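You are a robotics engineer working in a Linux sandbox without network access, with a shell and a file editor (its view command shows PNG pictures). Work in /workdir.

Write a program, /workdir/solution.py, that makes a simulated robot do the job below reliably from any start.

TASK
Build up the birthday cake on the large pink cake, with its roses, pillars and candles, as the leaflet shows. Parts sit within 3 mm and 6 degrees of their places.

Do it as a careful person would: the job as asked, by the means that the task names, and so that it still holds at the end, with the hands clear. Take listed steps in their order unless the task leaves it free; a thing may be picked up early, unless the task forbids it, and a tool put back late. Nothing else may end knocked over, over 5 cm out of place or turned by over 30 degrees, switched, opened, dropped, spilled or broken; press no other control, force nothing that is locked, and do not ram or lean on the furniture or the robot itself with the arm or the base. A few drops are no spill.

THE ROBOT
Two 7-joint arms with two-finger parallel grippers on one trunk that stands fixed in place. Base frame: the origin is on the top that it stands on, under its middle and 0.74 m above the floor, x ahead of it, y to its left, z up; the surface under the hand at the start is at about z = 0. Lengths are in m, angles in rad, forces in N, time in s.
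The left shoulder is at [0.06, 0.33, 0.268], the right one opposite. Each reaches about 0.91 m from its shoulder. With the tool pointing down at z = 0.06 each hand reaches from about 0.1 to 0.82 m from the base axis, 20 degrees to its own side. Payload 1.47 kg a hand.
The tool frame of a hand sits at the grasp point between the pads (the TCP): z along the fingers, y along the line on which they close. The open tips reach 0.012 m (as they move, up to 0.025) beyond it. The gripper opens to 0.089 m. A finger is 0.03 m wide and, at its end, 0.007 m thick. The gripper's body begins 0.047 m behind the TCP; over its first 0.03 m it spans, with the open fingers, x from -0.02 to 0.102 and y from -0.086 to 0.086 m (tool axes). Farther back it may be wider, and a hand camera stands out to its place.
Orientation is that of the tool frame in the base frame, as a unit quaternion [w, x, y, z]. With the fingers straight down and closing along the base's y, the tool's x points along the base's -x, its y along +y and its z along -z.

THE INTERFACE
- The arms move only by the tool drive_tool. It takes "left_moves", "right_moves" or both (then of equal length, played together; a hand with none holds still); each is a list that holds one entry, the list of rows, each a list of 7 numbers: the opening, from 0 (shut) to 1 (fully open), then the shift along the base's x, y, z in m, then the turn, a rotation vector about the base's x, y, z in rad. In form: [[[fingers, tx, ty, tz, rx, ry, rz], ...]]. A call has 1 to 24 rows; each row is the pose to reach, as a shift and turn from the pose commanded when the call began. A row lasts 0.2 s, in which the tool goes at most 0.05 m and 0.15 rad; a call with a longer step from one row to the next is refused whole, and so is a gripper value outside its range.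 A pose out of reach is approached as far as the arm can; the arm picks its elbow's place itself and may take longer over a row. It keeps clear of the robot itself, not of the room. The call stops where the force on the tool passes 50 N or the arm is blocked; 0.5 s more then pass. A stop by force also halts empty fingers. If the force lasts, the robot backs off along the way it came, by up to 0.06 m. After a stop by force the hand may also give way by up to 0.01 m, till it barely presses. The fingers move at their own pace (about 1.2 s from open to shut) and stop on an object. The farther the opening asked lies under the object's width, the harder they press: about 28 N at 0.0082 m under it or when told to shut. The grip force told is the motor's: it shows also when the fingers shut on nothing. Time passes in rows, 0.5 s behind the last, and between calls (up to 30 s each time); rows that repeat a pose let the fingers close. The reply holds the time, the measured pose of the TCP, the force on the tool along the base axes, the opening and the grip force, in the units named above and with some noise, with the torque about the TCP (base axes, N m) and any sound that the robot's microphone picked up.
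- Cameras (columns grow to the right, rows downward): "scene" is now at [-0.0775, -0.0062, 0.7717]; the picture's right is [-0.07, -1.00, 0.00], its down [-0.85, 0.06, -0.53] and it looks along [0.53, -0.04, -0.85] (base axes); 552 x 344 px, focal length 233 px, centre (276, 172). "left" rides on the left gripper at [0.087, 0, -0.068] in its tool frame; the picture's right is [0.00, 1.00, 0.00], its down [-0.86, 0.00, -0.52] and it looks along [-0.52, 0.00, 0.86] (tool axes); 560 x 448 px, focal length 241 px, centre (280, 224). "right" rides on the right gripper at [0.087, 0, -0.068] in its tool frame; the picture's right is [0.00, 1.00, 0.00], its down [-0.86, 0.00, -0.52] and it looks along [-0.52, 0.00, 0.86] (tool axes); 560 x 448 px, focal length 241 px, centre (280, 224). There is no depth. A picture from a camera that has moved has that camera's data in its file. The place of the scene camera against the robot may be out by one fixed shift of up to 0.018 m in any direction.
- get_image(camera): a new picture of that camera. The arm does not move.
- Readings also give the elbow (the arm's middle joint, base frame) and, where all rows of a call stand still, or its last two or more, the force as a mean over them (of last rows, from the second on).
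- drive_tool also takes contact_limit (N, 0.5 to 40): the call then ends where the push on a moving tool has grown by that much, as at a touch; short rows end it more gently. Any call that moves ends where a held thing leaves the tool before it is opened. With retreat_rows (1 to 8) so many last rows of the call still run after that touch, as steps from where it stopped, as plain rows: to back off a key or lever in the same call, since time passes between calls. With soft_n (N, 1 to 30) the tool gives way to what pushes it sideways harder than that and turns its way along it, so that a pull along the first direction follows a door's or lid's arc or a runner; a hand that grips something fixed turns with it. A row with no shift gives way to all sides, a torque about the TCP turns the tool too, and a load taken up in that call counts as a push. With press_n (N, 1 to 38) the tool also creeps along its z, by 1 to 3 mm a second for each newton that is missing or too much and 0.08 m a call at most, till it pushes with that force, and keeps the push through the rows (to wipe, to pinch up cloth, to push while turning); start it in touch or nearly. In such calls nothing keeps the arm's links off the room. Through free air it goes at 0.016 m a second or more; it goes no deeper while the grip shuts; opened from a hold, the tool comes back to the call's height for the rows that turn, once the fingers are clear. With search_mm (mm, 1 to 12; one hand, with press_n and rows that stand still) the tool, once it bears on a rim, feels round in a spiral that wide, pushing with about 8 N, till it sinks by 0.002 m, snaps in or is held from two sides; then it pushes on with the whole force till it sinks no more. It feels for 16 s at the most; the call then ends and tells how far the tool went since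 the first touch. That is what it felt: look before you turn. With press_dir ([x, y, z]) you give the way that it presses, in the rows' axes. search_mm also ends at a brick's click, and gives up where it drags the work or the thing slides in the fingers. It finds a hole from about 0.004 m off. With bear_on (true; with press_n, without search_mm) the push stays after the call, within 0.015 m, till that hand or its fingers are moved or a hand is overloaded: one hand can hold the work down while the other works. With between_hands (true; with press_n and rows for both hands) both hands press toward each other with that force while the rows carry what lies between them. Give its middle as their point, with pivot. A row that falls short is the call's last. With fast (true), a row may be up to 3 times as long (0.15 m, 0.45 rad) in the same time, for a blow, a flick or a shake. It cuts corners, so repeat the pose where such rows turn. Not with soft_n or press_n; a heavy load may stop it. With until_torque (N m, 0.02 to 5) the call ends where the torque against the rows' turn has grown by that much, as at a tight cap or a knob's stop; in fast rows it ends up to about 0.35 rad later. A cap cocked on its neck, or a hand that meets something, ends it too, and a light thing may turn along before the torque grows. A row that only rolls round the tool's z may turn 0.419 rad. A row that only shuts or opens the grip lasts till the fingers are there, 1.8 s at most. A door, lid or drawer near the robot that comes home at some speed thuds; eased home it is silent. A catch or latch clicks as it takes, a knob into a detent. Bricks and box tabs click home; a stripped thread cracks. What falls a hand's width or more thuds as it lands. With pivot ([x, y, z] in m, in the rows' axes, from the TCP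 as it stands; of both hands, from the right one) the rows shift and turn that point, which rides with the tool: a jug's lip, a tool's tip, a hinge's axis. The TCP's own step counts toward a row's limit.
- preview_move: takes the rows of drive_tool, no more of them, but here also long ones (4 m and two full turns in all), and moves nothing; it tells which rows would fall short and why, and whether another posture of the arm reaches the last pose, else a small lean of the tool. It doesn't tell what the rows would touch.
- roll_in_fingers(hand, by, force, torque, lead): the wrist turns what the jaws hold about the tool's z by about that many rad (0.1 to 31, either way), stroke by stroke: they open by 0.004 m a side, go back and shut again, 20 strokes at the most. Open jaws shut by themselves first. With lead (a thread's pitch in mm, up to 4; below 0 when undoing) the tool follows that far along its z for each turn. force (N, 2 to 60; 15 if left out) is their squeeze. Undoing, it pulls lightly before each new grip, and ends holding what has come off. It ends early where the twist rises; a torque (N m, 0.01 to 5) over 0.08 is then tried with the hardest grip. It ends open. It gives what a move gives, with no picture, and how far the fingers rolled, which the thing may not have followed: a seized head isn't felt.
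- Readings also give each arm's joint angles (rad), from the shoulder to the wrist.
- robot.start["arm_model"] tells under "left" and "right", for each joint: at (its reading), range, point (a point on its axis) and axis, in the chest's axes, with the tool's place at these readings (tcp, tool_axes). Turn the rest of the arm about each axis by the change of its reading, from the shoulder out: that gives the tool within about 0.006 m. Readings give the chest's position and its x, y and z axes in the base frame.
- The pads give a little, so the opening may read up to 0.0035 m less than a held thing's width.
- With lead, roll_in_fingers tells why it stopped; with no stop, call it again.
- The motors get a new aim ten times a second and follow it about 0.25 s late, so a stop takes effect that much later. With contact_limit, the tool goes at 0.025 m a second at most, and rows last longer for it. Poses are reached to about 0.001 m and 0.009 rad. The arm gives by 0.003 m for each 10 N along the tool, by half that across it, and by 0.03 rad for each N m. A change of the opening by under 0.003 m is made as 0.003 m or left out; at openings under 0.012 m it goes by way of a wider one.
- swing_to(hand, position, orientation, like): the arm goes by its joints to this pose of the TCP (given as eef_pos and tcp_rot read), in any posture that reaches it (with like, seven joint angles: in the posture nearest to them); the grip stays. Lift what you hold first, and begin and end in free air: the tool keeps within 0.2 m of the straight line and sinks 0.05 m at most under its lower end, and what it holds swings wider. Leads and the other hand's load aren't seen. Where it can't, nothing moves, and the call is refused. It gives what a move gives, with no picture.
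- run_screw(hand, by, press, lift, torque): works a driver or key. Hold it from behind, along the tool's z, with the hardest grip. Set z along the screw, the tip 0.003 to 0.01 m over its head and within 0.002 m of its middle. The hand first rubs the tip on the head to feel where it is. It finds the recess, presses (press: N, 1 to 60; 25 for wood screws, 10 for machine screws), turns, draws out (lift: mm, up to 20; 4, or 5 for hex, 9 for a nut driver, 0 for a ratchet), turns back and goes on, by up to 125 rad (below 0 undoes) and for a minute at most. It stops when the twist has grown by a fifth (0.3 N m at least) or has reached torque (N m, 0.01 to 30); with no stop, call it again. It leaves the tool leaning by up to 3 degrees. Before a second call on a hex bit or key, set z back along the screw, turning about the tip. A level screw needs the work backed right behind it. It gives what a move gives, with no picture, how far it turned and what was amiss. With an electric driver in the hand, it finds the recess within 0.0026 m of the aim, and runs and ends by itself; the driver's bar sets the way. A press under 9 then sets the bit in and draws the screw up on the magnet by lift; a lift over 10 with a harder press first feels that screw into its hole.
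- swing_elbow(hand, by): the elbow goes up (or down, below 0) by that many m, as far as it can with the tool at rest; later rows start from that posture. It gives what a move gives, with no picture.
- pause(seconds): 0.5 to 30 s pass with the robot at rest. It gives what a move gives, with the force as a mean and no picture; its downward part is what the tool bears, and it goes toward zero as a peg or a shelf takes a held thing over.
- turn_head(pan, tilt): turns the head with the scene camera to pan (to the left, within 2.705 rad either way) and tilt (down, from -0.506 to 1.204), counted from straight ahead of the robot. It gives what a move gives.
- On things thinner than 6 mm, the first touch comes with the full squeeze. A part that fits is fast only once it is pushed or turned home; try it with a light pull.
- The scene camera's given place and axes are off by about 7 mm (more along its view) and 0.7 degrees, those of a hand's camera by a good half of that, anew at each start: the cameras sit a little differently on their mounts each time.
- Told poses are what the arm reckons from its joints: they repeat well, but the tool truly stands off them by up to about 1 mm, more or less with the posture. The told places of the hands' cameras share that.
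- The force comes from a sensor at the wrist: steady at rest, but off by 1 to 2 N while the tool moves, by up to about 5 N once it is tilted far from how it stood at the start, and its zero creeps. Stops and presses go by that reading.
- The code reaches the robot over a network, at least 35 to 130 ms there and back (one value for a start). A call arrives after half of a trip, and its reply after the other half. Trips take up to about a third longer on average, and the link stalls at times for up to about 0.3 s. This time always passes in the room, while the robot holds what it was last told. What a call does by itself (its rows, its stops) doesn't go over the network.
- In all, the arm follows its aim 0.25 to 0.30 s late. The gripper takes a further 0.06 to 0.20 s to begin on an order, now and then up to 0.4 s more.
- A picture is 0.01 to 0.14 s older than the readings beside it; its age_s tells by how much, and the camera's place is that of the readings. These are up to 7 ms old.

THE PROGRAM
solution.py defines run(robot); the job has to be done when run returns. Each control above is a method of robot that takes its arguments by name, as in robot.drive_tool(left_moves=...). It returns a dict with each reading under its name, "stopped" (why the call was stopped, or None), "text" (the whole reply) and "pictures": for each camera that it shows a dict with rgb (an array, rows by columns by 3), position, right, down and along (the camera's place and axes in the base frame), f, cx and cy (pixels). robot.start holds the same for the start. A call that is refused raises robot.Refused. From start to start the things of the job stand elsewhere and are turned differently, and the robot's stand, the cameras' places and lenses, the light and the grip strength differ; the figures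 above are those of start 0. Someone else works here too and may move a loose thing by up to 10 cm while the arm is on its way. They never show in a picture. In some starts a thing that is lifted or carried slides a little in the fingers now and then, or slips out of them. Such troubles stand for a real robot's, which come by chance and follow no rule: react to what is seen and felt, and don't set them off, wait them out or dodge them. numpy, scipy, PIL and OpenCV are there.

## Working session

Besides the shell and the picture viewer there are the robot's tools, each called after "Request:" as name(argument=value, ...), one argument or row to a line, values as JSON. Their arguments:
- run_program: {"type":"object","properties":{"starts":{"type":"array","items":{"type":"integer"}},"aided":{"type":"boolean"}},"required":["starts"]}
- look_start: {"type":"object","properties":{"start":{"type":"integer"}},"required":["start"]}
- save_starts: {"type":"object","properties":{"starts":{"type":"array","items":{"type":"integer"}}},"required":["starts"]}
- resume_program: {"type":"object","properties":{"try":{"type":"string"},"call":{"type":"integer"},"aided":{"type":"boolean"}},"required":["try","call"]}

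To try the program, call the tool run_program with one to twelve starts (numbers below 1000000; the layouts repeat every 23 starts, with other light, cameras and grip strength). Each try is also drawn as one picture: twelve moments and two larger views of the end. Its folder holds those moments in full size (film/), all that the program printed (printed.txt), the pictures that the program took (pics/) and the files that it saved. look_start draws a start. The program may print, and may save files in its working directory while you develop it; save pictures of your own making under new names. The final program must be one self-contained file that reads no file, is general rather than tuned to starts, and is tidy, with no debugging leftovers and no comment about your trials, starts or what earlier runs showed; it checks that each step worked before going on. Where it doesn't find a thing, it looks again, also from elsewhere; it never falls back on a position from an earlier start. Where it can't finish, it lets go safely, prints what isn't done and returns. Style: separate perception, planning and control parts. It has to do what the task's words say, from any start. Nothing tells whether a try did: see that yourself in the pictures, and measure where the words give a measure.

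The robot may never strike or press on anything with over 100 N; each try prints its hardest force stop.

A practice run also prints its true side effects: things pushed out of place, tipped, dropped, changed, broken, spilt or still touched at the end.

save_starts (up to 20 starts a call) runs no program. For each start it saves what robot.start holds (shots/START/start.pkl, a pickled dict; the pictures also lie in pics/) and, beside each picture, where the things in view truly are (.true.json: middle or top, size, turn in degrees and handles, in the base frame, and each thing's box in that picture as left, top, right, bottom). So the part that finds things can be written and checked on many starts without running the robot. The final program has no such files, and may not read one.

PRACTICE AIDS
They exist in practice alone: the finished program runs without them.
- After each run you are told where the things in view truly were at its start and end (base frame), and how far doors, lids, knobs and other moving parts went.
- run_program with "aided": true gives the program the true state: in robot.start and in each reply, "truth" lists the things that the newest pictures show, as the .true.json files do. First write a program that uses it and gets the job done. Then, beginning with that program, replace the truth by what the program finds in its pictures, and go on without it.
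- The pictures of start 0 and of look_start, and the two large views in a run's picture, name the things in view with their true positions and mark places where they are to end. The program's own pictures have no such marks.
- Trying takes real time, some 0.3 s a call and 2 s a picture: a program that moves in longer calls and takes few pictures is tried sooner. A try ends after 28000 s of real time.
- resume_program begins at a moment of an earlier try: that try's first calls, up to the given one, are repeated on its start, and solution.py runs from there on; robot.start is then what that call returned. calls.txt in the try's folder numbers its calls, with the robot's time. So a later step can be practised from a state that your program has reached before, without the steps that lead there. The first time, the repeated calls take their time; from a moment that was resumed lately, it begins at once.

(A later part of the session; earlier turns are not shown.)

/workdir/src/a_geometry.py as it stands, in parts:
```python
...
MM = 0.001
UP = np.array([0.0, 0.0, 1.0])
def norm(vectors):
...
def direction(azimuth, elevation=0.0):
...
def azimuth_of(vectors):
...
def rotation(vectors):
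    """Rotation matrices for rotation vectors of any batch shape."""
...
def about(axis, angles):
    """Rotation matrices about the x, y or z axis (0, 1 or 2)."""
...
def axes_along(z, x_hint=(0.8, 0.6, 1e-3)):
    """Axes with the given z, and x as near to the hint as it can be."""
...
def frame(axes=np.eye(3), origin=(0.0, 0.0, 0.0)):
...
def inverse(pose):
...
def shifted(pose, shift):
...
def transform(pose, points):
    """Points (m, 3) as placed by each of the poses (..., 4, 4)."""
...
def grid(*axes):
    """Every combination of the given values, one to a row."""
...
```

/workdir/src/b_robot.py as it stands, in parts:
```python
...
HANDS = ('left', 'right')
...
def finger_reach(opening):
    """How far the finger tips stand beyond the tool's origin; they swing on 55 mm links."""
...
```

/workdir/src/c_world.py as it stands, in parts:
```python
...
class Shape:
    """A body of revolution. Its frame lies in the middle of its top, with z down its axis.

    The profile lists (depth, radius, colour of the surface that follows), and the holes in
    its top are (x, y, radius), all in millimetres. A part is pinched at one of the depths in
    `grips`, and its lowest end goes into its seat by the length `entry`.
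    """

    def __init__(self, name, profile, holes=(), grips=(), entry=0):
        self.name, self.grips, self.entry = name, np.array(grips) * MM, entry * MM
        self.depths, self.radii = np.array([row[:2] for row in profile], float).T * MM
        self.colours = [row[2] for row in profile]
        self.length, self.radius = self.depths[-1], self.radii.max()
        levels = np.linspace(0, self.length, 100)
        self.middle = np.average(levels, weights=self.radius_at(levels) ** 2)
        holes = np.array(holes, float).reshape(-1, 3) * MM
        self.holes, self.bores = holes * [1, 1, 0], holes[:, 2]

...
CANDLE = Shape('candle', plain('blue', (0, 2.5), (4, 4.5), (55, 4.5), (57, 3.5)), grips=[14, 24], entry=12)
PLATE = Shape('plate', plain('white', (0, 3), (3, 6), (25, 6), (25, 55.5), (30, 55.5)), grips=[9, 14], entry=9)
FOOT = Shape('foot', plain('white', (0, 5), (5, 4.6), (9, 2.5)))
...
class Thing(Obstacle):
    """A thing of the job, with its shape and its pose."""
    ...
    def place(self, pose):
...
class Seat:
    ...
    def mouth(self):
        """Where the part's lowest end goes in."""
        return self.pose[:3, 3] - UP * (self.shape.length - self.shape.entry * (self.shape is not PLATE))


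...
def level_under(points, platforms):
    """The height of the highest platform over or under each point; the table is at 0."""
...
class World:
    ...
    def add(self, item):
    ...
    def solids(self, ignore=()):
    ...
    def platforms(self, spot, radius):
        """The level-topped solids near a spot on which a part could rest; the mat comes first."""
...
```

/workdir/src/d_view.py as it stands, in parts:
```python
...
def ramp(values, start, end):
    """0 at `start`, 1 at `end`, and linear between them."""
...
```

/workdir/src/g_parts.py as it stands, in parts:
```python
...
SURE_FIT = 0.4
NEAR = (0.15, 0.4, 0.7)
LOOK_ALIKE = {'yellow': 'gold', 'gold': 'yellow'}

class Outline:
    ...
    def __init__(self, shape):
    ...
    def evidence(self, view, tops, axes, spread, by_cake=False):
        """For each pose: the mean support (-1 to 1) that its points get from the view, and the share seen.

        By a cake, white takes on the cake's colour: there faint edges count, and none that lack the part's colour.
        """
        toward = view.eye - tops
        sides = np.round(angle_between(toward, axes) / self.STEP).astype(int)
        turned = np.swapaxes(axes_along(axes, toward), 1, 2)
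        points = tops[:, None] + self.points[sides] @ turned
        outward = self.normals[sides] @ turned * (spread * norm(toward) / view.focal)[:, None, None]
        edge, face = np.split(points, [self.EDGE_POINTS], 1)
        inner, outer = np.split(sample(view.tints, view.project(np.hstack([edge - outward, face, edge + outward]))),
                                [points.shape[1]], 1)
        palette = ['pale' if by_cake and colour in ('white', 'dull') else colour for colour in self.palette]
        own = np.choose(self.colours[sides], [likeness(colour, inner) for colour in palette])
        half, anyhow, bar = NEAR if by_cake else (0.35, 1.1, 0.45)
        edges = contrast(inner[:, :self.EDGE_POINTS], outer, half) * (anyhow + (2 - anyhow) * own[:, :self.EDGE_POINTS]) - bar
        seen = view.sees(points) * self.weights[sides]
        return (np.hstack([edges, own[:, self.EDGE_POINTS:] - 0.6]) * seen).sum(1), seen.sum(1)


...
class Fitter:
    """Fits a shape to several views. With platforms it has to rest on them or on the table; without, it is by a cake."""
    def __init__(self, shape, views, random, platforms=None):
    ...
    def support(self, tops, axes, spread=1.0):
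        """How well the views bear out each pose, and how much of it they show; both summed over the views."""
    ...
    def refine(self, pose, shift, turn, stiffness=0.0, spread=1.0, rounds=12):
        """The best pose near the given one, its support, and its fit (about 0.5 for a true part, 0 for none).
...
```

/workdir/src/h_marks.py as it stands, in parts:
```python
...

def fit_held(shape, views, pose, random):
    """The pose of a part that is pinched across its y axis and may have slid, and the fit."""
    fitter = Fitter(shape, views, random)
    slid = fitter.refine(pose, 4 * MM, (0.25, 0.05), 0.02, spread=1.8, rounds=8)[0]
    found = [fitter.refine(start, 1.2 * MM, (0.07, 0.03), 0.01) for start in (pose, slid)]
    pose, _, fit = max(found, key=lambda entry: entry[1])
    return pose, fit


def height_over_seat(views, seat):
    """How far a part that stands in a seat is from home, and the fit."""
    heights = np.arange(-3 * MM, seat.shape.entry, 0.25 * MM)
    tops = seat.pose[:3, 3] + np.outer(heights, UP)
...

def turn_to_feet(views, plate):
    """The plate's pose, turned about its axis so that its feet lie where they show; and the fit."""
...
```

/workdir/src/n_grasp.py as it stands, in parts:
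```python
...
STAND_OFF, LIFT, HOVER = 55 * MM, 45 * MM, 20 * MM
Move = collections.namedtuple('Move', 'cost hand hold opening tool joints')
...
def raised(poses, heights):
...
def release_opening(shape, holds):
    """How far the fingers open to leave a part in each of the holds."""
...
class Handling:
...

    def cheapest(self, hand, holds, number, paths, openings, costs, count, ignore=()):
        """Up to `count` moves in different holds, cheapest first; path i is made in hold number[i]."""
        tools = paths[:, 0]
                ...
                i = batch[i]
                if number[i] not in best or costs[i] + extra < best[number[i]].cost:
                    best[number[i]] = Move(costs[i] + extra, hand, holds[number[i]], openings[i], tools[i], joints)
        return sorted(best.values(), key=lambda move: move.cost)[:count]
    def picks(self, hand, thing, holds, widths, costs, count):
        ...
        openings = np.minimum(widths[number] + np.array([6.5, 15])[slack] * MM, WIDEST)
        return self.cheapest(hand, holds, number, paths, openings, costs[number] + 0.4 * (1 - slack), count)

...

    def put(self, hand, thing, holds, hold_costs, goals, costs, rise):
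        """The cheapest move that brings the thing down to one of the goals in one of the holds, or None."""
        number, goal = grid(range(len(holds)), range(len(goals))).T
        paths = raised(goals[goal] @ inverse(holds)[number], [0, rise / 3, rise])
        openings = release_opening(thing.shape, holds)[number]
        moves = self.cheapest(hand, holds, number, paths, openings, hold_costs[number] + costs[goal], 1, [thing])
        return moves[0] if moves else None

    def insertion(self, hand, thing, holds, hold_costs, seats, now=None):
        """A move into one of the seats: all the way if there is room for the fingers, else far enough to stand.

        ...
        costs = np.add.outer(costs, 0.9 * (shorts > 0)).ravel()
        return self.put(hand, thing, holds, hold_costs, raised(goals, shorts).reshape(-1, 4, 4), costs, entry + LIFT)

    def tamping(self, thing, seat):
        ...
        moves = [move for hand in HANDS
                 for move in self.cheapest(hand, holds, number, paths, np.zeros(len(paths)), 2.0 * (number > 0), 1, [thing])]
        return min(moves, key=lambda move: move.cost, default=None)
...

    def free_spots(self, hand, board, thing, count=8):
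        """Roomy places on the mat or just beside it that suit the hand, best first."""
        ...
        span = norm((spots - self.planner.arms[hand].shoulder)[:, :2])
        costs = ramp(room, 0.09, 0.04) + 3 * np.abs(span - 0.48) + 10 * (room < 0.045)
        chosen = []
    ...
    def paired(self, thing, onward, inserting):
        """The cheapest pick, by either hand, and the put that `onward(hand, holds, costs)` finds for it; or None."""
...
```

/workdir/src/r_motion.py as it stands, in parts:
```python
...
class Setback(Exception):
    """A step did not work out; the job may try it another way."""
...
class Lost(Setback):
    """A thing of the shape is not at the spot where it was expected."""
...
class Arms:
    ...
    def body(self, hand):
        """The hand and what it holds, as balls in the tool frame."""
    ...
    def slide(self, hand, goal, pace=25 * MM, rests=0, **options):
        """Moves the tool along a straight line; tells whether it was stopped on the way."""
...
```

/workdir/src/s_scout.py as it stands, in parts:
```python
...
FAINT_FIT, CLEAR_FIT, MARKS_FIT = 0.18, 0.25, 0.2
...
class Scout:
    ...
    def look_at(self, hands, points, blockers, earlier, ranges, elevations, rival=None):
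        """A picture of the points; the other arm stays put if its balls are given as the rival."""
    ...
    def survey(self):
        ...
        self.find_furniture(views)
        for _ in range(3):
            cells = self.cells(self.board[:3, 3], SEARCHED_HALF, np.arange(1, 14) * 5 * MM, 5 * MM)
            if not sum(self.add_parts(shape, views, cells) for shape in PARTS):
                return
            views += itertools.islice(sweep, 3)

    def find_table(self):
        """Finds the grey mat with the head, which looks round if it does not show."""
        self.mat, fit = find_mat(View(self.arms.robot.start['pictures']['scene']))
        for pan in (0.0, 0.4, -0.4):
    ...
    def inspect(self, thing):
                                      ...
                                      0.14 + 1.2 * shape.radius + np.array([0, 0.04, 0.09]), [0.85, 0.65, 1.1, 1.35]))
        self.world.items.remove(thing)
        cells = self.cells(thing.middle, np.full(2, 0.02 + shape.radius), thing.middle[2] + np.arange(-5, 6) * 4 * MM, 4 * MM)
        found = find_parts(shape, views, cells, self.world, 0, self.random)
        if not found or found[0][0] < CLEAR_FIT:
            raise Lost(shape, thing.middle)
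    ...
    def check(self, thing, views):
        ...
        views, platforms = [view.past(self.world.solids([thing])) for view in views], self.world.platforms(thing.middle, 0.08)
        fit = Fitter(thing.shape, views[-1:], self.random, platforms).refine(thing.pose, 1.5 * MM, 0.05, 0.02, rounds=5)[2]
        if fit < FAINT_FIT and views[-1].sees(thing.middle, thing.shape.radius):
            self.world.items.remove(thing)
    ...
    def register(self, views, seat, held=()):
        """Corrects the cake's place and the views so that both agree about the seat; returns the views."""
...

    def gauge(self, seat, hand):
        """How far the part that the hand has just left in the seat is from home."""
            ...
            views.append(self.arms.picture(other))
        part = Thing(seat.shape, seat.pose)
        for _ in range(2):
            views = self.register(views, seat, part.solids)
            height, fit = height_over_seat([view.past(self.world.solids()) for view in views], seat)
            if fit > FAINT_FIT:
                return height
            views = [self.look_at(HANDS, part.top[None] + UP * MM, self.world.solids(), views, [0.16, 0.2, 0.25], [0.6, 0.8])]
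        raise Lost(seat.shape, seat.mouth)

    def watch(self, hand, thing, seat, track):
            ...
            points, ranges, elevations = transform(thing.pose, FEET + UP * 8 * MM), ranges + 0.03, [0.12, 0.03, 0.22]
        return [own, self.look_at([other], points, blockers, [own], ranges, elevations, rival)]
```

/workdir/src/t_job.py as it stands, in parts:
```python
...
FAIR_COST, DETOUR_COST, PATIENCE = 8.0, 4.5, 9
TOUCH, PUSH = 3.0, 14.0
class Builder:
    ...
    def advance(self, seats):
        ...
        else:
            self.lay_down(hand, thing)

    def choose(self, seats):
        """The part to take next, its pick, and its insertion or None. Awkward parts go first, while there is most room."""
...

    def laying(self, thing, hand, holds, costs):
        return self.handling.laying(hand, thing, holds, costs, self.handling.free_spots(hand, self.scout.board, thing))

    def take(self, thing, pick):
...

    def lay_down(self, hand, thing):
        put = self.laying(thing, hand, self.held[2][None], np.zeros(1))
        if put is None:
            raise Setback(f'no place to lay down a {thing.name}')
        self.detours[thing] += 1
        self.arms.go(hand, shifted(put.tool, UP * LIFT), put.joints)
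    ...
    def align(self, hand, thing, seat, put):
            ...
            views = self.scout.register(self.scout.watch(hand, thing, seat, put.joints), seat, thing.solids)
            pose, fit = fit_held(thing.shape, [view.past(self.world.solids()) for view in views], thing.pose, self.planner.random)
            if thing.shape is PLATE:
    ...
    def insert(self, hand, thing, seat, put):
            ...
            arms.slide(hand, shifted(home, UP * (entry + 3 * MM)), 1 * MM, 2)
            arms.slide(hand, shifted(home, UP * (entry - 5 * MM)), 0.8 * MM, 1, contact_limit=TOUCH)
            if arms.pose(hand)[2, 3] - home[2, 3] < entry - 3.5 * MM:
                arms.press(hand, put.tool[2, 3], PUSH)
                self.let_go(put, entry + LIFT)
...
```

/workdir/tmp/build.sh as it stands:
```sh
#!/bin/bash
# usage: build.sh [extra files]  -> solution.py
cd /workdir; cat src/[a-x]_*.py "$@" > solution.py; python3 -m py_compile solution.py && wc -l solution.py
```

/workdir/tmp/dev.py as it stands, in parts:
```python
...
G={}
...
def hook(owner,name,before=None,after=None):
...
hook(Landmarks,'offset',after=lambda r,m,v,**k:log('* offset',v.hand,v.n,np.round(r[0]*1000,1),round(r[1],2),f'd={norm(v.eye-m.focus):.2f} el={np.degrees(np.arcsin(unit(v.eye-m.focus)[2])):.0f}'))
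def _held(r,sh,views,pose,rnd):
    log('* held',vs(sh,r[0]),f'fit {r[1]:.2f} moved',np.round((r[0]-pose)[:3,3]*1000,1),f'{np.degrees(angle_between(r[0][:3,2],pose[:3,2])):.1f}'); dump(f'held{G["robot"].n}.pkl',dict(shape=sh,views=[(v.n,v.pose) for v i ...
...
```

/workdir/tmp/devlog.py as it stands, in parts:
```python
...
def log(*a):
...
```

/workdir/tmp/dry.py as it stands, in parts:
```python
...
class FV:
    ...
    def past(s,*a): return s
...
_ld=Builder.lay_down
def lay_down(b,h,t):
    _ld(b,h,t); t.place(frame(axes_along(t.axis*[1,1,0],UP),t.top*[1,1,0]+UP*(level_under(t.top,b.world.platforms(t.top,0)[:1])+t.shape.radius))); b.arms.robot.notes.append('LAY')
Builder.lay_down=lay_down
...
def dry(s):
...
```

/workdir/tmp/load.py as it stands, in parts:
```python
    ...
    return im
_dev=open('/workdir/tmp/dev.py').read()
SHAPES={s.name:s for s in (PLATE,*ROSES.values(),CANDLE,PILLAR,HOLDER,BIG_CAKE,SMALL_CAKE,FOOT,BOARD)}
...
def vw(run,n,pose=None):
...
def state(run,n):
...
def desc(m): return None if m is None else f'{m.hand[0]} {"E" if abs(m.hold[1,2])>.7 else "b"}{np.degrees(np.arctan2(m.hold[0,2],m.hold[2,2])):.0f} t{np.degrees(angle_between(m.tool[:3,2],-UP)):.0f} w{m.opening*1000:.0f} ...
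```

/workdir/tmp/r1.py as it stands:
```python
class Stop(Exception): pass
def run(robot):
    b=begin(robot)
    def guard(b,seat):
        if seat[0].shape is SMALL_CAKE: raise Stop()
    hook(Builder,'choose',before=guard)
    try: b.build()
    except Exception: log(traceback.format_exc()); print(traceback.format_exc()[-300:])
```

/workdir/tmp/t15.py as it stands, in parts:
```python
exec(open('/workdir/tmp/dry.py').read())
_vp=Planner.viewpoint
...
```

```bash
cd /workdir && python3 - <<'E'
def sub(p,a,b):
    s=open(p).read(); assert s.count(a)==1,(p,a,s.count(a)); open(p,'w').write(s.replace(a,b))
sub('src/g_parts.py',"NEAR = (0.15, 0.4, 0.7)\n","")
sub('src/g_parts.py',"NEAR if by_cake","(0.15, 0.8, 0.7) if by_cake")
s=open('src/h_marks.py').read(); i=s.index('def fit_held'); j=s.index('def height_over_seat')
s=s[:i]+'''def fit_held(shape, views, pose, tool, random):
    """The pose of a part in a hand, and the fit. It is taken to have slid between the pads only if that shows clearly."""
    fitter, pad = Fitter(shape, views, random), transform(tool, UP[None] * (finger_reach(0.02) - 8 * MM))[0]
    slides = grid(np.radians(np.arange(-40, 41, 4)), *[np.arange(-4, 5) * 2 * MM] * 2)
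    turns = rotation(np.outer(slides[:, 0], tool[:3, 1]))
    tops = pad + turns @ (pose[:3, 3] - pad) + slides[:, 1:] @ tool[:3, [0, 2]].T
    best = np.argmax(fitter.support(tops, turns @ pose[:3, 2], 1.6)[0] - 0.003 * norm(slides / [0.15, 3 * MM, 3 * MM]) ** 2)
    slid = fitter.refine(frame(turns[best] @ pose[:3, :3], tops[best]), 1 * MM, (0.04, 0.015), 0.01)
    kept = fitter.refine(pose, 0.8 * MM, (0.03, 0.015), 0.02)
    return (slid if slid[1] > kept[1] + 0.05 else kept)[::2]


'''+s[j:]
open('src/h_marks.py','w').write(s)

# planning: several puts, general slopes
sub('src/n_grasp.py','''    def cheapest(self, hand, holds, number, paths, openings, costs, count, ignore=()):
        """Up to `count` moves in different holds, cheapest first; path i is made in hold number[i]."""''','''    def cheapest(self, hand, holds, kinds, paths, openings, costs, count, ignore=()):
        """Up to `count` moves of different kinds, cheapest first; each path comes with its hold, kind, opening and cost."""''')
sub('src/n_grasp.py','''                if number[i] not in best or costs[i] + extra < best[number[i]].cost:
                    best[number[i]] = Move(costs[i] + extra, hand, holds[number[i]], openings[i], tools[i], joints)''','''                if kinds[i] not in best or costs[i] + extra < best[kinds[i]].cost:
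                    best[kinds[i]] = Move(costs[i] + extra, hand, holds[i], openings[i], tools[i], joints)''')
sub('src/n_grasp.py',"self.cheapest(hand, holds, number, paths, openings, costs[number] + 0.4 * (1 - slack), count)","self.cheapest(hand, holds[number], number, paths, openings, costs[number] + 0.4 * (1 - slack), count)")
sub('src/n_grasp.py','''    def put(self, hand, thing, holds, hold_costs, goals, costs, rise):
        """The cheapest move that brings the thing down to one of the goals in one of the holds, or None."""
        number, goal = grid(range(len(holds)), range(len(goals))).T
        paths = raised(goals[goal] @ inverse(holds)[number], [0, rise / 3, rise])
        openings = release_opening(thing.shape, holds)[number]
        moves = self.cheapest(hand, holds, number, paths, openings, hold_costs[number] + costs[goal], 1, [thing])
        return moves[0] if moves else None
''','''    def puts(self, hand, thing, holds, hold_costs, goals, costs, rise, count=1):
        """The cheapest moves that bring the thing down to different goals in one of the holds."""
        number, goal = grid(range(len(holds)), range(len(goals))).T
        paths = raised(goals[goal] @ inverse(holds)[number], [0, rise / 3, rise])
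        openings = release_opening(thing.shape, holds)[number]
        return self.cheapest(hand, holds[number], goal, paths, openings, hold_costs[number] + costs[goal], count, [thing])
''')
sub('src/n_grasp.py','''"""A move into one of the seats: all the way''','''"""A move into one of the seats, or None: all the way''')
sub('src/n_grasp.py',"        return self.put(hand, thing, holds, hold_costs, raised(goals, shorts).reshape(-1, 4, 4), costs, entry + LIFT)","        goals = raised(goals, shorts).reshape(-1, 4, 4)\n        return next(iter(self.puts(hand, thing, holds, hold_costs, goals, costs, entry + LIFT)), None)")
sub('src/n_grasp.py',"self.cheapest(hand, holds, number, paths, np.zeros(len(paths))","self.cheapest(hand, holds[number], number, paths, np.zeros(len(paths))")
s=open('src/n_grasp.py').read(); i=s.index('    def laying('); j=s.index('    def free_spots')
s=s[:i]+'''    def layings(self, hand, thing, holds, hold_costs, spots, count):
        """Moves that leave the thing at one of the spots: lying if the hold allows that, the plate on its feet."""
        shape = thing.shape
        slopes = [-np.pi / 2] if shape is PLATE else [0, 0.45, -0.45, -0.9, -1.4]
        spot, heading, slope, roll = grid(range(len(spots)), np.arange(8) * np.pi / 4, slopes, np.arange(4) * np.pi / 2).T
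        places = spots[spot.astype(int)]
        axes = direction(azimuth_of(places - self.planner.arms[hand].shoulder) + heading, slope)
        lowest = (np.outer(np.sin(slope), shape.depths) - np.outer(np.cos(slope), shape.radii)).min(1) - shape.feet
        tops = places - axes * [1, 1, 0] * shape.length / 2 + np.outer(1.5 * MM - lowest, UP)
        goals = frame(axes_along(axes, direction(heading, 1.5)) @ about(2, roll), tops)
        return self.puts(hand, thing, holds, hold_costs, goals, 2 * np.abs(slope) + 0.03 * spot, LIFT, count)

'''+s[j:]
s=s.replace("costs = ramp(room, 0.09, 0.04) + 3 * np.abs(span - 0.48) + 10 * (room < 0.045)","room -= max(thing.shape.radius - 0.015, 0)\n        costs = ramp(room, 0.09, 0.04) + 3 * np.abs(span - 0.48) + 10 * (room < 0.045)")
open('src/n_grasp.py','w').write(s)
sub('src/c_world.py',"    def __init__(self, name, profile, holes=(), grips=(), entry=0):\n        self.name, self.grips, self.entry = name, np.array(grips) * MM, entry * MM","    def __init__(self, name, profile, holes=(), grips=(), entry=0, feet=0):\n        self.name, self.grips, self.entry, self.feet = name, np.array(grips) * MM, entry * MM, feet * MM")
sub('src/c_world.py',"`grips`, and its lowest end goes into its seat by the length `entry`.","`grips`, and its lowest end goes into its seat by the length `entry`; `feet` may stand out below the body.")
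sub('src/c_world.py',"grips=[9, 14], entry=9)","grips=[9, 14], entry=9, feet=9)")
sub('src/c_world.py',"(self.shape.length - self.shape.entry * (self.shape is not PLATE))","(self.shape.length + self.shape.feet - self.shape.entry)")

sub('src/t_job.py',"            self.lay_down(hand, thing)\n\n    def choose","            self.lay_down(hand, thing, seats)\n\n    def choose")
sub('src/t_job.py','''    def laying(self, thing, hand, holds, costs):
        return self.handling.laying(hand, thing, holds, costs, self.handling.free_spots(hand, self.scout.board, thing))
''','''    def layings(self, thing, hand, holds, costs, count):
        return self.handling.layings(hand, thing, holds, costs, self.handling.free_spots(hand, self.scout.board, thing), count)

    def laying(self, thing, hand, holds, costs):
        return next(iter(self.layings(thing, hand, holds, costs, 1)), None)

    def serves(self, put, thing, seats):
        """Whether a part that this move has laid down can then be taken straight to a seat."""
        pose = put.tool @ put.hold
        floor = level_under(pose[:3, 3], self.world.platforms(pose[:3, 3], 0)[:1])
        lying = Thing(thing.shape, frame(axes_along(pose[:3, 2] * [1, 1, 0], UP), pose[:3, 3] * [1, 1, 0] + UP * (floor + thing.shape.radius)))
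        self.world.add(lying)
        plan = self.handling.paired(lying, functools.partial(self.insertion, seats, lying), True)
        self.world.items.remove(lying)
        return plan is not None and plan[1].cost < FAIR_COST
''')
sub('src/t_job.py','''    def lay_down(self, hand, thing):
        put = self.laying(thing, hand, self.held[2][None], np.zeros(1))
        if put is None:
            raise Setback(f'no place to lay down a {thing.name}')
''','''    def lay_down(self, hand, thing, seats):
        """Lays the held part on a free spot, if possible so that it is easy to take to one of the seats."""
        puts = self.layings(thing, hand, self.held[2][None], np.zeros(1), 10)
        if not puts:
            raise Setback(f'no place to lay down a {thing.name}')
        put = next((put for put in puts if thing.shape is PLATE or self.serves(put, thing, seats)), puts[0])
''')
sub('src/t_job.py',"thing.pose, self.planner.random)","thing.pose,\n                                 arms.pose(hand), self.planner.random)")
sub('src/t_job.py',"""            arms.slide(hand, shifted(home, UP * (entry - 5 * MM)), 0.8 * MM, 1, contact_limit=TOUCH)
            if arms.pose(hand)[2, 3] - home[2, 3] < entry - 3.5 * MM:
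""","""            if not arms.slide(hand, shifted(home, UP * (entry - min(0.35 * entry, 7 * MM))), 0.8 * MM, 1, contact_limit=TOUCH):
""")
sub('src/t_job.py',"        self.lay_down(hand, thing)\n\n    def confirm","        self.lay_down(hand, thing, [seat])\n\n    def confirm")
sub('src/t_job.py',"""            self.world.items.remove(thing)
            height = self.scout.gauge(seat, hand)
            self.world.add(thing).place(shifted(seat.pose, UP * max(height, 0)))
""","""            height = self.scout.gauge(thing, seat, hand)
            thing.place(shifted(seat.pose, UP * max(height, 0)))
""")
sub('src/s_scout.py',"def gauge(self, seat, hand):","def gauge(self, part, seat, hand):")
sub('src/s_scout.py',"""        part = Thing(seat.shape, seat.pose)
        for _ in range(2):
            views = self.register(views, seat, part.solids)
            height, fit = height_over_seat([view.past(self.world.solids()) for view in views], seat)
            if fit > FAINT_FIT:
                return height
            views = [self.look_at(HANDS, part.top[None] + UP * MM, self.world.solids(), views, [0.16, 0.2, 0.25], [0.6, 0.8])]
        raise Lost(seat.shape, seat.mouth)
""","""        for _ in range(3):
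            views = self.register(views, seat)
            height, fit = height_over_seat([view.past(self.world.solids([part])) for view in views], seat)
            if fit > FAINT_FIT:
                return height
            views = [self.look_at(HANDS, part.top[None] + UP * MM, self.world.solids([part]), views, [0.16, 0.2, 0.25], [0.6, 0.8])]
        self.world.items.remove(part)
        raise Lost(seat.shape, seat.mouth)
""")
sub('src/s_scout.py',"""        return [own, self.look_at([other], points, blockers, [own], ranges, elevations, rival)]
""","""        try:
            return [own, self.look_at([other], points, blockers, [own], ranges, elevations, rival)]
        except NoWay:
            return [own]
""")
sub('tmp/dev.py',"def _held(r,sh,views,pose,rnd):","def _held(r,sh,views,pose,tool,rnd):")
sub('tmp/dry.py',"def lay_down(b,h,t):\n    _ld(b,h,t);","def lay_down(b,h,t,seats):\n    _ld(b,h,t,seats);")
sub('tmp/dry.py',"def turn_to_feet","def fit_held(sh,v,p,*a): return p,.5\ndef turn_to_feet")
E
cat >> tmp/dev.py <<'E'
def _moved(r,arms,hand):
    T=G['robot'].truth or []; K=G.setdefault('known',{})
    for t in T:
        if t['name'].count('cake') and 'pillar' not in t['name'] or 'separator' in t['name'] or 'leaflet' in t['name']:
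            c=np.array(t['centre'])
            if t['name'] in K and norm(c-K[t['name']])>0.0025: log('* MOVED',t['name'],K[t['name']],c,t.get('tilt'),t.get('turn'))
            if t['name'] not in K or norm(c-K[t['name']])>0.0025: K[t['name']]=c
hook(Arms,'picture',after=_moved)
hook(Builder,'serves',after=lambda r,b,put,*a:log('* serves',r,desc(put)))
E
cat > tmp/t25.py <<'E'
exec(open('/workdir/tmp/load.py').read())
run='013_start3'; d,w,P,H=state(run,283); seat=d['scout']['seats'][1]
for n in (318,319,322,326):
    try: v=vw(run,n)
    except Exception: continue
    s=min(seat,key=lambda s:norm(s.mouth[:2]-[.502,-.031])); print(n,v.hand,height_over_seat([v.past(w.solids())],s))
E
OMP_NUM_THREADS=1 python3 tmp/t25.py; time bash tmp/all.sh tmp/dry.py | cut -c1-330
```

```text
318 right (np.float64(-0.0014999999999999987), np.float64(0.283779714704381))
319 left (np.float64(0.0002500000000000028), np.float64(0.3939211570958552))
326 right (np.float64(0.0010000000000000035), np.float64(0.3001815560549769))
0 cpu 34s t=944 n=411 
1 cpu 36s t=989 n=422 red2:LAY,ik?
2 cpu 101s t=964 n=419 red4:FAIL no way to take a red rose @choose | pil7:LAY | pil8:LAY
3 cpu 36s t=955 n=408 
4 cpu 61s t=1051 n=455 yel5:ik?,LAY,LAY | pil9:LAY
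6 cpu 39s t=1042 n=449 red0:LAY,ik? | hol0:LAY
7 cpu 43s t=1031 n=439 hol1:LAY,LAY
9 cpu 34s t=914 n=389 pil9:FAIL no way to take a pillar @choose
11 cpu 38s t=946 n=404 
13 cpu 54s t=1078 n=457 yel3:LAY | yel5:LAY | pil7:LAY
18 cpu 76s t=1019 n=440 yel3:LAY | pil6:LAY | pil8:FAIL no way to take a pillar @choose | hol0:LAY
19 cpu 41s t=960 n=413 
real	5m8.806s
user	9m22.841s
sys	0m26.129s
```

```bash
cd /workdir && bash tmp/build.sh tmp/devlog.py tmp/dev.py tmp/r1.py && df -h /workdir | tail -1
```

```text
2289 solution.py
/dev/vda        252G  2.5G   79G   4% /
```

Request:
run_program(
  starts=[0,1,3,4,5,6,7,19],
  aided=true,
)

```text
start 0: the program ran to its end; ended at 964 s after 684 calls; force stops 0; side effects: none; picture: runs/014_start0/film.png
truly, at the start (base frame, m): large pink cake middle [0.456, -0.016, 0.049], turned 134.0 degrees; spiked cake pillar middle [0.681, -0.339, 0.021], turned 29.0 degrees; spiked cake pillar middle [0.679, -0.394, 0.036], turned 171.0 degrees; spiked cake pillar middle [0.6, -0.216, 0.021], turned -135.0 degrees; spiked cake pillar middle [0.489, -0.196, 0.021], turned -62.0 degrees; red sugar rose middle [0.602, 0.039, 0.029], turned -90.0 degrees; yellow sugar rose middle [0.756, -0.119, 0.029], turned -81.0 degrees; red sugar rose middle [0.691, -0.298, 0.029], turned -112.0 degrees; yellow sugar rose middle [0.753, -0.299, 0.029], turned -87.0 degrees; red sugar rose middle [0.42, -0.187, 0.029], turned -119.0 degrees; yellow sugar rose middle [0.82, -0.173, 0.019], turned 124.0 degrees; separator plate middle [0.662, -0.074, 0.03], turned 43.0 degrees; small white cake middle [0.213, 0.153, 0.066], turned 134.0 degrees; gold candle holder middle [0.575, 0.068, 0.027], turned 122.0 degrees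; blue twist candle middle [0.392, 0.219, 0.039], turned 134.0 degrees; gold candle holder middle [0.264, -0.017, 0.027], turned -87.0 degrees
truly, at the end (base frame, m): large pink cake middle [0.456, -0.016, 0.049], turned 134.0 degrees; spiked cake pillar middle [0.457, 0.023, 0.101], turned -84.0 degrees; spiked cake pillar middle [0.679, -0.394, 0.036], turned 171.0 degrees; spiked cake pillar middle [0.496, -0.018, 0.101], turned 5.0 degrees; spiked cake pillar middle [0.456, -0.057, 0.101], turned -113.0 degrees; yellow sugar rose middle [0.478, 0.056, 0.086], turned 22.0 degrees; red sugar rose middle [0.405, 0.038, 0.086], turned 173.0 degrees; yellow sugar rose middle [0.384, -0.034, 0.086], turned -76.0 degrees; red sugar rose middle [0.435, -0.089, 0.086], turned 166.0 degrees; separator plate middle [0.617, -0.12, 0.03], turned 39.0 degrees; small white cake middle [0.213, 0.153, 0.066], turned 134.0 degrees; gold candle holder middle [0.216, 0.329, 0.027], turned -24.0 degrees; cake leaflet middle [0.431, -0.47, 0.133], turned 144.0 degrees; slate grey cake board middle [0.456, -0.016, 0.023], turned 134.0 degrees
 2026, in choose
    self.close_views[thing] = self.scout.inspect(thing)
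                              ~~~~~~~~~~~~~~~~~~^^^^^^^
  File "solution.py", line 2229, in g
    r=f(*a,**k)
  File "solution.py", line 1876, in inspect
    raise Lost(shape, thing.middle)
<run_path>.Lost: a pillar is missing

start 1: the program ran to its end; ended at 825 s after 593 calls; force stops 0; side effects: none; picture: runs/014_start1/film.png
truly, at the start (base frame, m): large pink cake middle [0.463, -0.021, 0.049], turned 134.0 degrees; spiked cake pillar middle [0.545, -0.332, 0.036], turned 128.0 degrees; spiked cake pillar middle [0.637, -0.428, 0.036], turned -59.0 degrees; spiked cake pillar middle [0.773, -0.084, 0.011], turned -137.0 degrees; spiked cake pillar middle [0.651, -0.284, 0.021], turned 132.0 degrees; red sugar rose middle [0.848, -0.246, 0.019], turned -64.0 degrees; yellow sugar rose middle [0.695, -0.067, 0.029], turned -57.0 degrees; red sugar rose middle [0.711, -0.299, 0.029], turned 82.0 degrees; yellow sugar rose middle [0.75, -0.336, 0.019], turned -157.0 degrees; red sugar rose middle [0.496, -0.255, 0.029], turned -143.0 degrees; yellow sugar rose middle [0.416, -0.187, 0.029], turned 101.0 degrees; separator plate middle [0.595, -0.158, 0.03], turned 134.0 degrees; small white cake middle [0.219, 0.146, 0.066], turned 134.0 degrees; gold candle holder middle [0.298, 0.01, 0.027], turned 143.0 degrees; blue twist candle middle [0.397, 0.214, 0.039], turned 134.0 degrees; gold candle holder middle [0.315, 0.068, 0.027], turned 36.0 degrees
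truly, at the end (base frame, m): large pink cake middle [0.463, -0.021, 0.049], turned 134.0 degrees; spiked cake pillar middle [0.545, -0.332, 0.036], turned 128.0 degrees; spiked cake pillar middle [0.637, -0.428, 0.036], turned -59.0 degrees; spiked cake pillar middle [0.464, 0.019, 0.101], turned 123.0 degrees; spiked cake pillar middle [0.502, -0.022, 0.101], turned 126.0 degrees; red sugar rose middle [0.412, 0.033, 0.086], turned 59.0 degrees; yellow sugar rose middle [0.391, -0.039, 0.086], turned -168.0 degrees; yellow sugar rose middle [0.484, 0.051, 0.086], turned -38.0 degrees; red sugar rose middle [0.443, -0.093, 0.086], turned -167.0 degrees; yellow sugar rose middle [0.515, -0.075, 0.086], turned 99.0 degrees; separator plate middle [0.595, -0.158, 0.03], turned 134.0 degrees; small white cake middle [0.219, 0.146, 0.066], turned 134.0 degrees; gold candle holder middle [0.298, 0.01, 0.027], turned 143.0 degrees; gold candle holder middle [0.315, 0.068, 0.027], turned 36.0 degrees; gold candle holder middle [0.199, 0.265, 0.027], turned -62.0 degrees; cake leaflet middle [0.36, -0.443, 0.133], turned 154.0 degrees
 2026, in choose
    self.close_views[thing] = self.scout.inspect(thing)
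                              ~~~~~~~~~~~~~~~~~~^^^^^^^
  File "solution.py", line 2229, in g
    r=f(*a,**k)
  File "solution.py", line 1876, in inspect
    raise Lost(shape, thing.middle)
<run_path>.Lost: a pillar is missing

start 3: the program ran to its end; ended at 686 s after 459 calls; force stops 0; side effects: none; picture: runs/014_start3/film.png
truly, at the start (base frame, m): large pink cake middle [0.463, -0.032, 0.049], turned 135.0 degrees; spiked cake pillar middle [0.429, -0.236, 0.014], turned -23.0 degrees; spiked cake pillar middle [0.404, -0.177, 0.019], turned 152.0 degrees; spiked cake pillar middle [0.569, -0.234, 0.021], turned 46.0 degrees; spiked cake pillar middle [0.578, -0.368, 0.036], turned -131.0 degrees; red sugar rose middle [0.679, -0.401, 0.029], turned -12.0 degrees; yellow sugar rose middle [0.82, -0.166, 0.019], turned -25.0 degrees; red sugar rose middle [0.761, -0.314, 0.029], turned -71.0 degrees; yellow sugar rose middle [0.632, -0.3, 0.029], turned 85.0 degrees; red sugar rose middle [0.648, -0.007, 0.029], turned 141.0 degrees; yellow sugar rose middle [0.689, -0.061, 0.029], turned -42.0 degrees; separator plate middle [0.598, -0.166, 0.03], turned 135.0 degrees; small white cake middle [0.216, 0.131, 0.066], turned 135.0 degrees; gold candle holder middle [0.487, 0.142, 0.027], turned 162.0 degrees; blue twist candle middle [0.392, 0.202, 0.039], turned 135.0 degrees; gold candle holder middle [0.18, 0.026, 0.017], turned 130.0 degrees
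truly, at the end (base frame, m): large pink cake middle [0.463, -0.032, 0.049], turned 135.0 degrees; spiked cake pillar middle [0.463, -0.072, 0.101], turned -111.0 degrees; spiked cake pillar middle [0.463, 0.008, 0.101], turned -64.0 degrees; spiked cake pillar middle [0.503, -0.032, 0.101], turned 25.0 degrees; spiked cake pillar middle [0.423, -0.031, 0.101], turned -65.0 degrees; red sugar rose middle [0.41, 0.021, 0.086], turned 144.0 degrees; yellow sugar rose middle [0.482, 0.041, 0.086], turned 104.0 degrees; red sugar rose middle [0.444, -0.104, 0.086], turned -55.0 degrees; yellow sugar rose middle [0.391, -0.051, 0.086], turned -23.0 degrees; red sugar rose middle [0.535, -0.012, 0.086], turned 55.0 degrees; separator plate middle [0.463, -0.032, 0.148], turned -137.0 degrees; small white cake middle [0.216, 0.131, 0.066], turned 135.0 degrees; gold candle holder middle [0.487, 0.142, 0.027], turned 162.0 degrees; gold candle holder middle [0.18, 0.026, 0.017], turned 130.0 degrees; gold candle holder middle [0.286, 0.223, 0.029], turned 135.0 degrees; blue twist candle middle [0.286, 0.308, 0.039], turned 135.0 degrees
ts)
                       ~~~~~~~~~~~^^^^^^^
  File "solution.py", line 2228, in g
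    if before: before(*a,**k)
               ~~~~~~^^^^^^^^
  File "solution.py", line 2286, in guard
    if seat[0].shape is SMALL_CAKE: raise Stop()
                                    ^^^^^^^^^^^^
<run_path>.Stop

start 4: the program ran to its end; ended at 1433 s after 1015 calls; force stops 0; side effects: none; picture: runs/014_start4/film.png
truly, at the start (base frame, m): large pink cake middle [0.425, 0.157, 0.049], turned -90.0 degrees; spiked cake pillar middle [0.33, -0.004, 0.011], turned 177.0 degrees; spiked cake pillar middle [0.445, -0.194, 0.021], turned -35.0 degrees; spiked cake pillar middle [0.368, -0.047, 0.046], turned 27.0 degrees; spiked cake pillar middle [0.607, -0.28, 0.036], turned 52.0 degrees; red sugar rose middle [0.604, 0.022, 0.029], turned -162.0 degrees; yellow sugar rose middle [0.488, -0.168, 0.029], turned -160.0 degrees; red sugar rose middle [0.443, -0.262, 0.029], turned -82.0 degrees; yellow sugar rose middle [0.591, -0.066, 0.021], turned -115.0 degrees; red sugar rose middle [0.557, -0.276, 0.019], turned 152.0 degrees; yellow sugar rose middle [0.646, 0.147, 0.029], turned 5.0 degrees; separator plate middle [0.505, -0.04, 0.03], turned 90.0 degrees; small white cake middle [0.445, 0.44, 0.066], turned 90.0 degrees; gold candle holder middle [0.646, 0.22, 0.027], turned 166.0 degrees; blue twist candle middle [0.62, 0.365, 0.039], turned 90.0 degrees; gold candle holder middle [0.573, 0.293, 0.027], turned 15.0 degrees
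truly, at the end (base frame, m): large pink cake middle [0.425, 0.157, 0.049], turned -90.0 degrees; spiked cake pillar middle [0.453, 0.128, 0.101], turned -60.0 degrees; spiked cake pillar middle [0.454, 0.185, 0.101], turned -150.0 degrees; spiked cake pillar middle [0.397, 0.186, 0.101], turned 37.0 degrees; spiked cake pillar middle [0.396, 0.129, 0.101], turned 121.0 degrees; red sugar rose middle [0.425, 0.082, 0.086], turned 127.0 degrees; yellow sugar rose middle [0.36, 0.119, 0.086], turned -165.0 degrees; red sugar rose middle [0.36, 0.194, 0.086], turned 138.0 degrees; yellow sugar rose middle [0.49, 0.12, 0.086], turned 27.0 degrees; red sugar rose middle [0.49, 0.195, 0.086], turned 64.0 degrees; yellow sugar rose middle [0.425, 0.232, 0.086], turned -50.0 degrees; separator plate middle [0.425, 0.157, 0.148], turned 88.0 degrees; small white cake middle [0.445, 0.44, 0.066], turned 90.0 degrees; slate grey cake board middle [0.505, 0.15, 0.023], turned 90.0 degrees; cake leaflet middle [0.189, -0.059, 0.133], turned 92.0 degrees
ts)
                       ~~~~~~~~~~~^^^^^^^
  File "solution.py", line 2228, in g
    if before: before(*a,**k)
               ~~~~~~^^^^^^^^
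  File "solution.py", line 2286, in guard
    if seat[0].shape is SMALL_CAKE: raise Stop()
                                    ^^^^^^^^^^^^
<run_path>.Stop

start 5: the program ran to its end; ended at 430 s after 284 calls; force stops 0; side effects: none; picture: runs/014_start5/film.png
truly, at the start (base frame, m): large pink cake middle [0.466, -0.041, 0.049], turned 135.0 degrees; spiked cake pillar middle [0.653, -0.27, 0.022], turned -107.0 degrees; spiked cake pillar middle [0.692, -0.072, 0.021], turned 37.0 degrees; spiked cake pillar middle [0.596, -0.256, 0.022], turned -54.0 degrees; spiked cake pillar middle [0.475, -0.296, 0.011], turned -147.0 degrees; red sugar rose middle [0.726, -0.339, 0.029], turned 93.0 degrees; yellow sugar rose middle [0.787, -0.143, 0.019], turned 7.0 degrees; red sugar rose middle [0.676, -0.14, 0.021], turned 82.0 degrees; yellow sugar rose middle [0.655, -0.43, 0.029], turned 159.0 degrees; red sugar rose middle [0.691, -0.375, 0.029], turned 88.0 degrees; yellow sugar rose middle [0.738, -0.288, 0.029], turned -49.0 degrees; separator plate middle [0.6, -0.176, 0.03], turned 135.0 degrees; small white cake middle [0.218, 0.122, 0.066], turned 135.0 degrees; gold candle holder middle [0.4, 0.155, 0.027], turned 156.0 degrees; blue twist candle middle [0.395, 0.192, 0.039], turned 135.0 degrees; gold candle holder middle [0.269, -0.035, 0.027], turned 51.0 degrees
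truly, at the end (base frame, m): large pink cake middle [0.466, -0.041, 0.049], turned 135.0 degrees; spiked cake pillar middle [0.653, -0.271, 0.022], turned -107.0 degrees; spiked cake pillar middle [0.692, -0.072, 0.021], turned 37.0 degrees; spiked cake pillar middle [0.596, -0.256, 0.022], turned -54.0 degrees; spiked cake pillar middle [0.475, -0.296, 0.011], turned -147.0 degrees; red sugar rose middle [0.446, -0.113, 0.086], turned 119.0 degrees; yellow sugar rose middle [0.519, -0.094, 0.086], turned 61.0 degrees; red sugar rose middle [0.538, -0.022, 0.086], turned 82.0 degrees; yellow sugar rose middle [0.485, 0.031, 0.086], turned 108.0 degrees; red sugar rose middle [0.412, 0.012, 0.086], turned 112.0 degrees; yellow sugar rose middle [0.697, -0.258, 0.021], turned -131.0 degrees; separator plate middle [0.6, -0.176, 0.03], turned 135.0 degrees; small white cake middle [0.218, 0.122, 0.066], turned 135.0 degrees; gold candle holder middle [0.4, 0.155, 0.027], turned 156.0 degrees; gold candle holder middle [0.269, -0.035, 0.027], turned 51.0 degrees; gold candle holder middle [0.225, 0.258, 0.027], turned 149.0 degrees
s)
                       ~~~~~~~~~~~^^^^^^^
  File "solution.py", line 2229, in g
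    r=f(*a,**k)
  File "solution.py", line 2229, in g
    r=f(*a,**k)
  File "solution.py", line 2041, in choose
    raise Setback(f'no way to take a {parts[0].name}')
<run_path>.Setback: no way to take a yellow rose

start 6: the program ran to its end; ended at 830 s after 563 calls; force stops 0; side effects: none; picture: runs/014_start6/film.png
truly, at the start (base frame, m): large pink cake middle [0.519, 0.19, 0.049], turned 3.0 degrees; spiked cake pillar middle [0.535, -0.338, 0.011], turned 108.0 degrees; spiked cake pillar middle [0.489, -0.127, 0.021], turned 53.0 degrees; spiked cake pillar middle [0.586, -0.248, 0.02], turned -11.0 degrees; spiked cake pillar middle [0.324, -0.075, 0.011], turned -175.0 degrees; red sugar rose middle [0.398, -0.277, 0.019], turned -120.0 degrees; yellow sugar rose middle [0.457, -0.242, 0.029], turned 14.0 degrees; red sugar rose middle [0.435, -0.185, 0.029], turned 172.0 degrees; yellow sugar rose middle [0.633, -0.056, 0.029], turned 0.0 degrees; red sugar rose middle [0.611, -0.319, 0.011], turned -12.0 degrees; yellow sugar rose middle [0.617, -0.006, 0.029], turned -157.0 degrees; separator plate middle [0.505, -0.04, 0.03], turned 90.0 degrees; small white cake middle [0.445, 0.44, 0.066], turned 90.0 degrees; blue twist candle middle [0.62, 0.365, 0.039], turned 90.0 degrees; gold candle holder middle [0.363, 0.22, 0.027], turned -88.0 degrees; blue twist candle middle [0.62, 0.415, 0.039], turned 90.0 degrees
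truly, at the end (base frame, m): large pink cake middle [0.517, 0.191, 0.049], turned 2.0 degrees; spiked cake pillar middle [0.49, 0.162, 0.101], turned 166.0 degrees; spiked cake pillar middle [0.543, 0.221, 0.101], turned -69.0 degrees; spiked cake pillar middle [0.545, 0.164, 0.101], turned 138.0 degrees; spiked cake pillar middle [0.487, 0.219, 0.101], turned -46.0 degrees; red sugar rose middle [0.481, 0.125, 0.086], turned -129.0 degrees; yellow sugar rose middle [0.442, 0.189, 0.086], turned -81.0 degrees; red sugar rose middle [0.477, 0.255, 0.086], turned 40.0 degrees; yellow sugar rose middle [0.555, 0.127, 0.086], turned 17.0 degrees; red sugar rose middle [0.591, 0.193, 0.086], turned -157.0 degrees; yellow sugar rose middle [0.552, 0.257, 0.086], turned -171.0 degrees; separator plate middle [0.516, 0.192, 0.148], turned -88.0 degrees; small white cake middle [0.445, 0.44, 0.066], turned 90.0 degrees; gold candle holder middle [0.273, 0.286, 0.008], turned 83.0 degrees; blue twist candle middle [0.62, 0.365, 0.039], turned 90.0 degrees; gold candle holder middle [0.363, 0.22, 0.027], turned -88.0 degrees
ts)
                       ~~~~~~~~~~~^^^^^^^
  File "solution.py", line 2228, in g
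    if before: before(*a,**k)
               ~~~~~~^^^^^^^^
  File "solution.py", line 2286, in guard
    if seat[0].shape is SMALL_CAKE: raise Stop()
                                    ^^^^^^^^^^^^
<run_path>.Stop

start 7: the program ran to its end; ended at 775 s after 536 calls; force stops 0; side effects: none; picture: runs/014_start7/film.png
truly, at the start (base frame, m): large pink cake middle [0.466, -0.032, 0.049], turned 135.0 degrees; spiked cake pillar middle [0.786, -0.33, 0.014], turned 105.0 degrees; spiked cake pillar middle [0.541, -0.328, 0.036], turned -30.0 degrees; spiked cake pillar middle [0.49, -0.236, 0.021], turned 179.0 degrees; spiked cake pillar middle [0.635, -0.45, 0.011], turned 77.0 degrees; red sugar rose middle [0.73, -0.368, 0.019], turned 4.0 degrees; yellow sugar rose middle [0.682, -0.084, 0.029], turned 3.0 degrees; red sugar rose middle [0.632, -0.277, 0.029], turned -166.0 degrees; yellow sugar rose middle [0.683, -0.322, 0.029], turned 12.0 degrees; red sugar rose middle [0.613, 0.043, 0.019], turned -163.0 degrees; yellow sugar rose middle [0.712, -0.285, 0.029], turned -96.0 degrees; separator plate middle [0.602, -0.165, 0.03], turned 135.0 degrees; small white cake middle [0.218, 0.129, 0.066], turned 135.0 degrees; gold candle holder middle [0.354, -0.191, 0.017], turned -170.0 degrees; blue twist candle middle [0.394, 0.201, 0.039], turned 135.0 degrees; gold candle holder middle [0.577, 0.063, 0.018], turned -50.0 degrees
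truly, at the end (base frame, m): large pink cake middle [0.466, -0.032, 0.049], turned 135.0 degrees; spiked cake pillar middle [0.466, 0.008, 0.101], turned 52.0 degrees; spiked cake pillar middle [0.541, -0.328, 0.036], turned -30.0 degrees; spiked cake pillar middle [0.506, -0.032, 0.101], turned -22.0 degrees; spiked cake pillar middle [0.467, -0.072, 0.101], turned 139.0 degrees; red sugar rose middle [0.447, -0.105, 0.086], turned 71.0 degrees; yellow sugar rose middle [0.52, -0.084, 0.086], turned 24.0 degrees; red sugar rose middle [0.413, 0.021, 0.086], turned 102.0 degrees; yellow sugar rose middle [0.485, 0.041, 0.086], turned -41.0 degrees; yellow sugar rose middle [0.394, -0.051, 0.086], turned -88.0 degrees; separator plate middle [0.602, -0.165, 0.03], turned 135.0 degrees; small white cake middle [0.218, 0.129, 0.066], turned 135.0 degrees; gold candle holder middle [0.354, -0.191, 0.017], turned -170.0 degrees; gold candle holder middle [0.249, 0.252, 0.027], turned 134.0 degrees; blue twist candle middle [0.322, 0.271, 0.039], turned 135.0 degrees; blue twist candle middle [0.287, 0.306, 0.039], turned 135.0 degrees
 2026, in choose
    self.close_views[thing] = self.scout.inspect(thing)
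                              ~~~~~~~~~~~~~~~~~~^^^^^^^
  File "solution.py", line 2229, in g
    r=f(*a,**k)
  File "solution.py", line 1876, in inspect
    raise Lost(shape, thing.middle)
<run_path>.Lost: a pillar is missing

start 19: the program ran to its end; ended at 1122 s after 766 calls; force stops 0; side effects: none; picture: runs/014_start19/film.png
truly, at the start (base frame, m): large pink cake middle [0.497, 0.161, 0.049], turned 88.0 degrees; spiked cake pillar middle [0.469, -0.227, 0.022], turned 110.0 degrees; spiked cake pillar middle [0.408, -0.285, 0.011], turned 104.0 degrees; spiked cake pillar middle [0.43, -0.153, 0.021], turned -63.0 degrees; spiked cake pillar middle [0.493, -0.157, 0.021], turned -170.0 degrees; red sugar rose middle [0.286, -0.171, 0.011], turned 93.0 degrees; yellow sugar rose middle [0.513, -0.207, 0.028], turned -137.0 degrees; red sugar rose middle [0.656, 0.156, 0.019], turned -120.0 degrees; yellow sugar rose middle [0.613, -0.073, 0.029], turned 174.0 degrees; red sugar rose middle [0.403, 0.002, 0.029], turned 113.0 degrees; yellow sugar rose middle [0.622, -0.181, 0.029], turned -63.0 degrees; separator plate middle [0.491, -0.029, 0.03], turned 88.0 degrees; small white cake middle [0.448, 0.452, 0.066], turned 88.0 degrees; gold candle holder middle [0.459, 0.339, 0.027], turned -143.0 degrees; blue twist candle middle [0.62, 0.371, 0.039], turned 88.0 degrees; gold candle holder middle [0.664, 0.423, 0.017], turned 51.0 degrees
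truly, at the end (base frame, m): large pink cake middle [0.497, 0.16, 0.049], turned 88.0 degrees; spiked cake pillar middle [0.527, 0.187, 0.101], turned -179.0 degrees; spiked cake pillar middle [0.47, 0.189, 0.101], turned 176.0 degrees; spiked cake pillar middle [0.524, 0.131, 0.101], turned 123.0 degrees; spiked cake pillar middle [0.468, 0.133, 0.101], turned 156.0 degrees; yellow sugar rose middle [0.434, 0.201, 0.086], turned -13.0 degrees; red sugar rose middle [0.431, 0.126, 0.086], turned 146.0 degrees; separator plate middle [0.491, -0.029, 0.03], turned 88.0 degrees; small white cake middle [0.448, 0.452, 0.066], turned 88.0 degrees; blue twist candle middle [0.62, 0.371, 0.039], turned 88.0 degrees; gold candle holder middle [0.664, 0.423, 0.017], turned 51.0 degrees; blue twist candle middle [0.622, 0.421, 0.039], turned 88.0 degrees; gold candle holder middle [0.59, 0.411, 0.027], turned 26.0 degrees; blue twist candle middle [0.624, 0.471, 0.039], turned 88.0 degrees; gold candle holder middle [0.527, 0.545, 0.027], turned 171.0 degrees; blue twist candle middle [0.625, 0.521, 0.039], turned 88.0 degrees
 2026, in choose
    self.close_views[thing] = self.scout.inspect(thing)
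                              ~~~~~~~~~~~~~~~~~~^^^^^^^
  File "solution.py", line 2229, in g
    r=f(*a,**k)
  File "solution.py", line 1876, in inspect
    raise Lost(shape, thing.middle)
<run_path>.Lost: a pillar is missing
```

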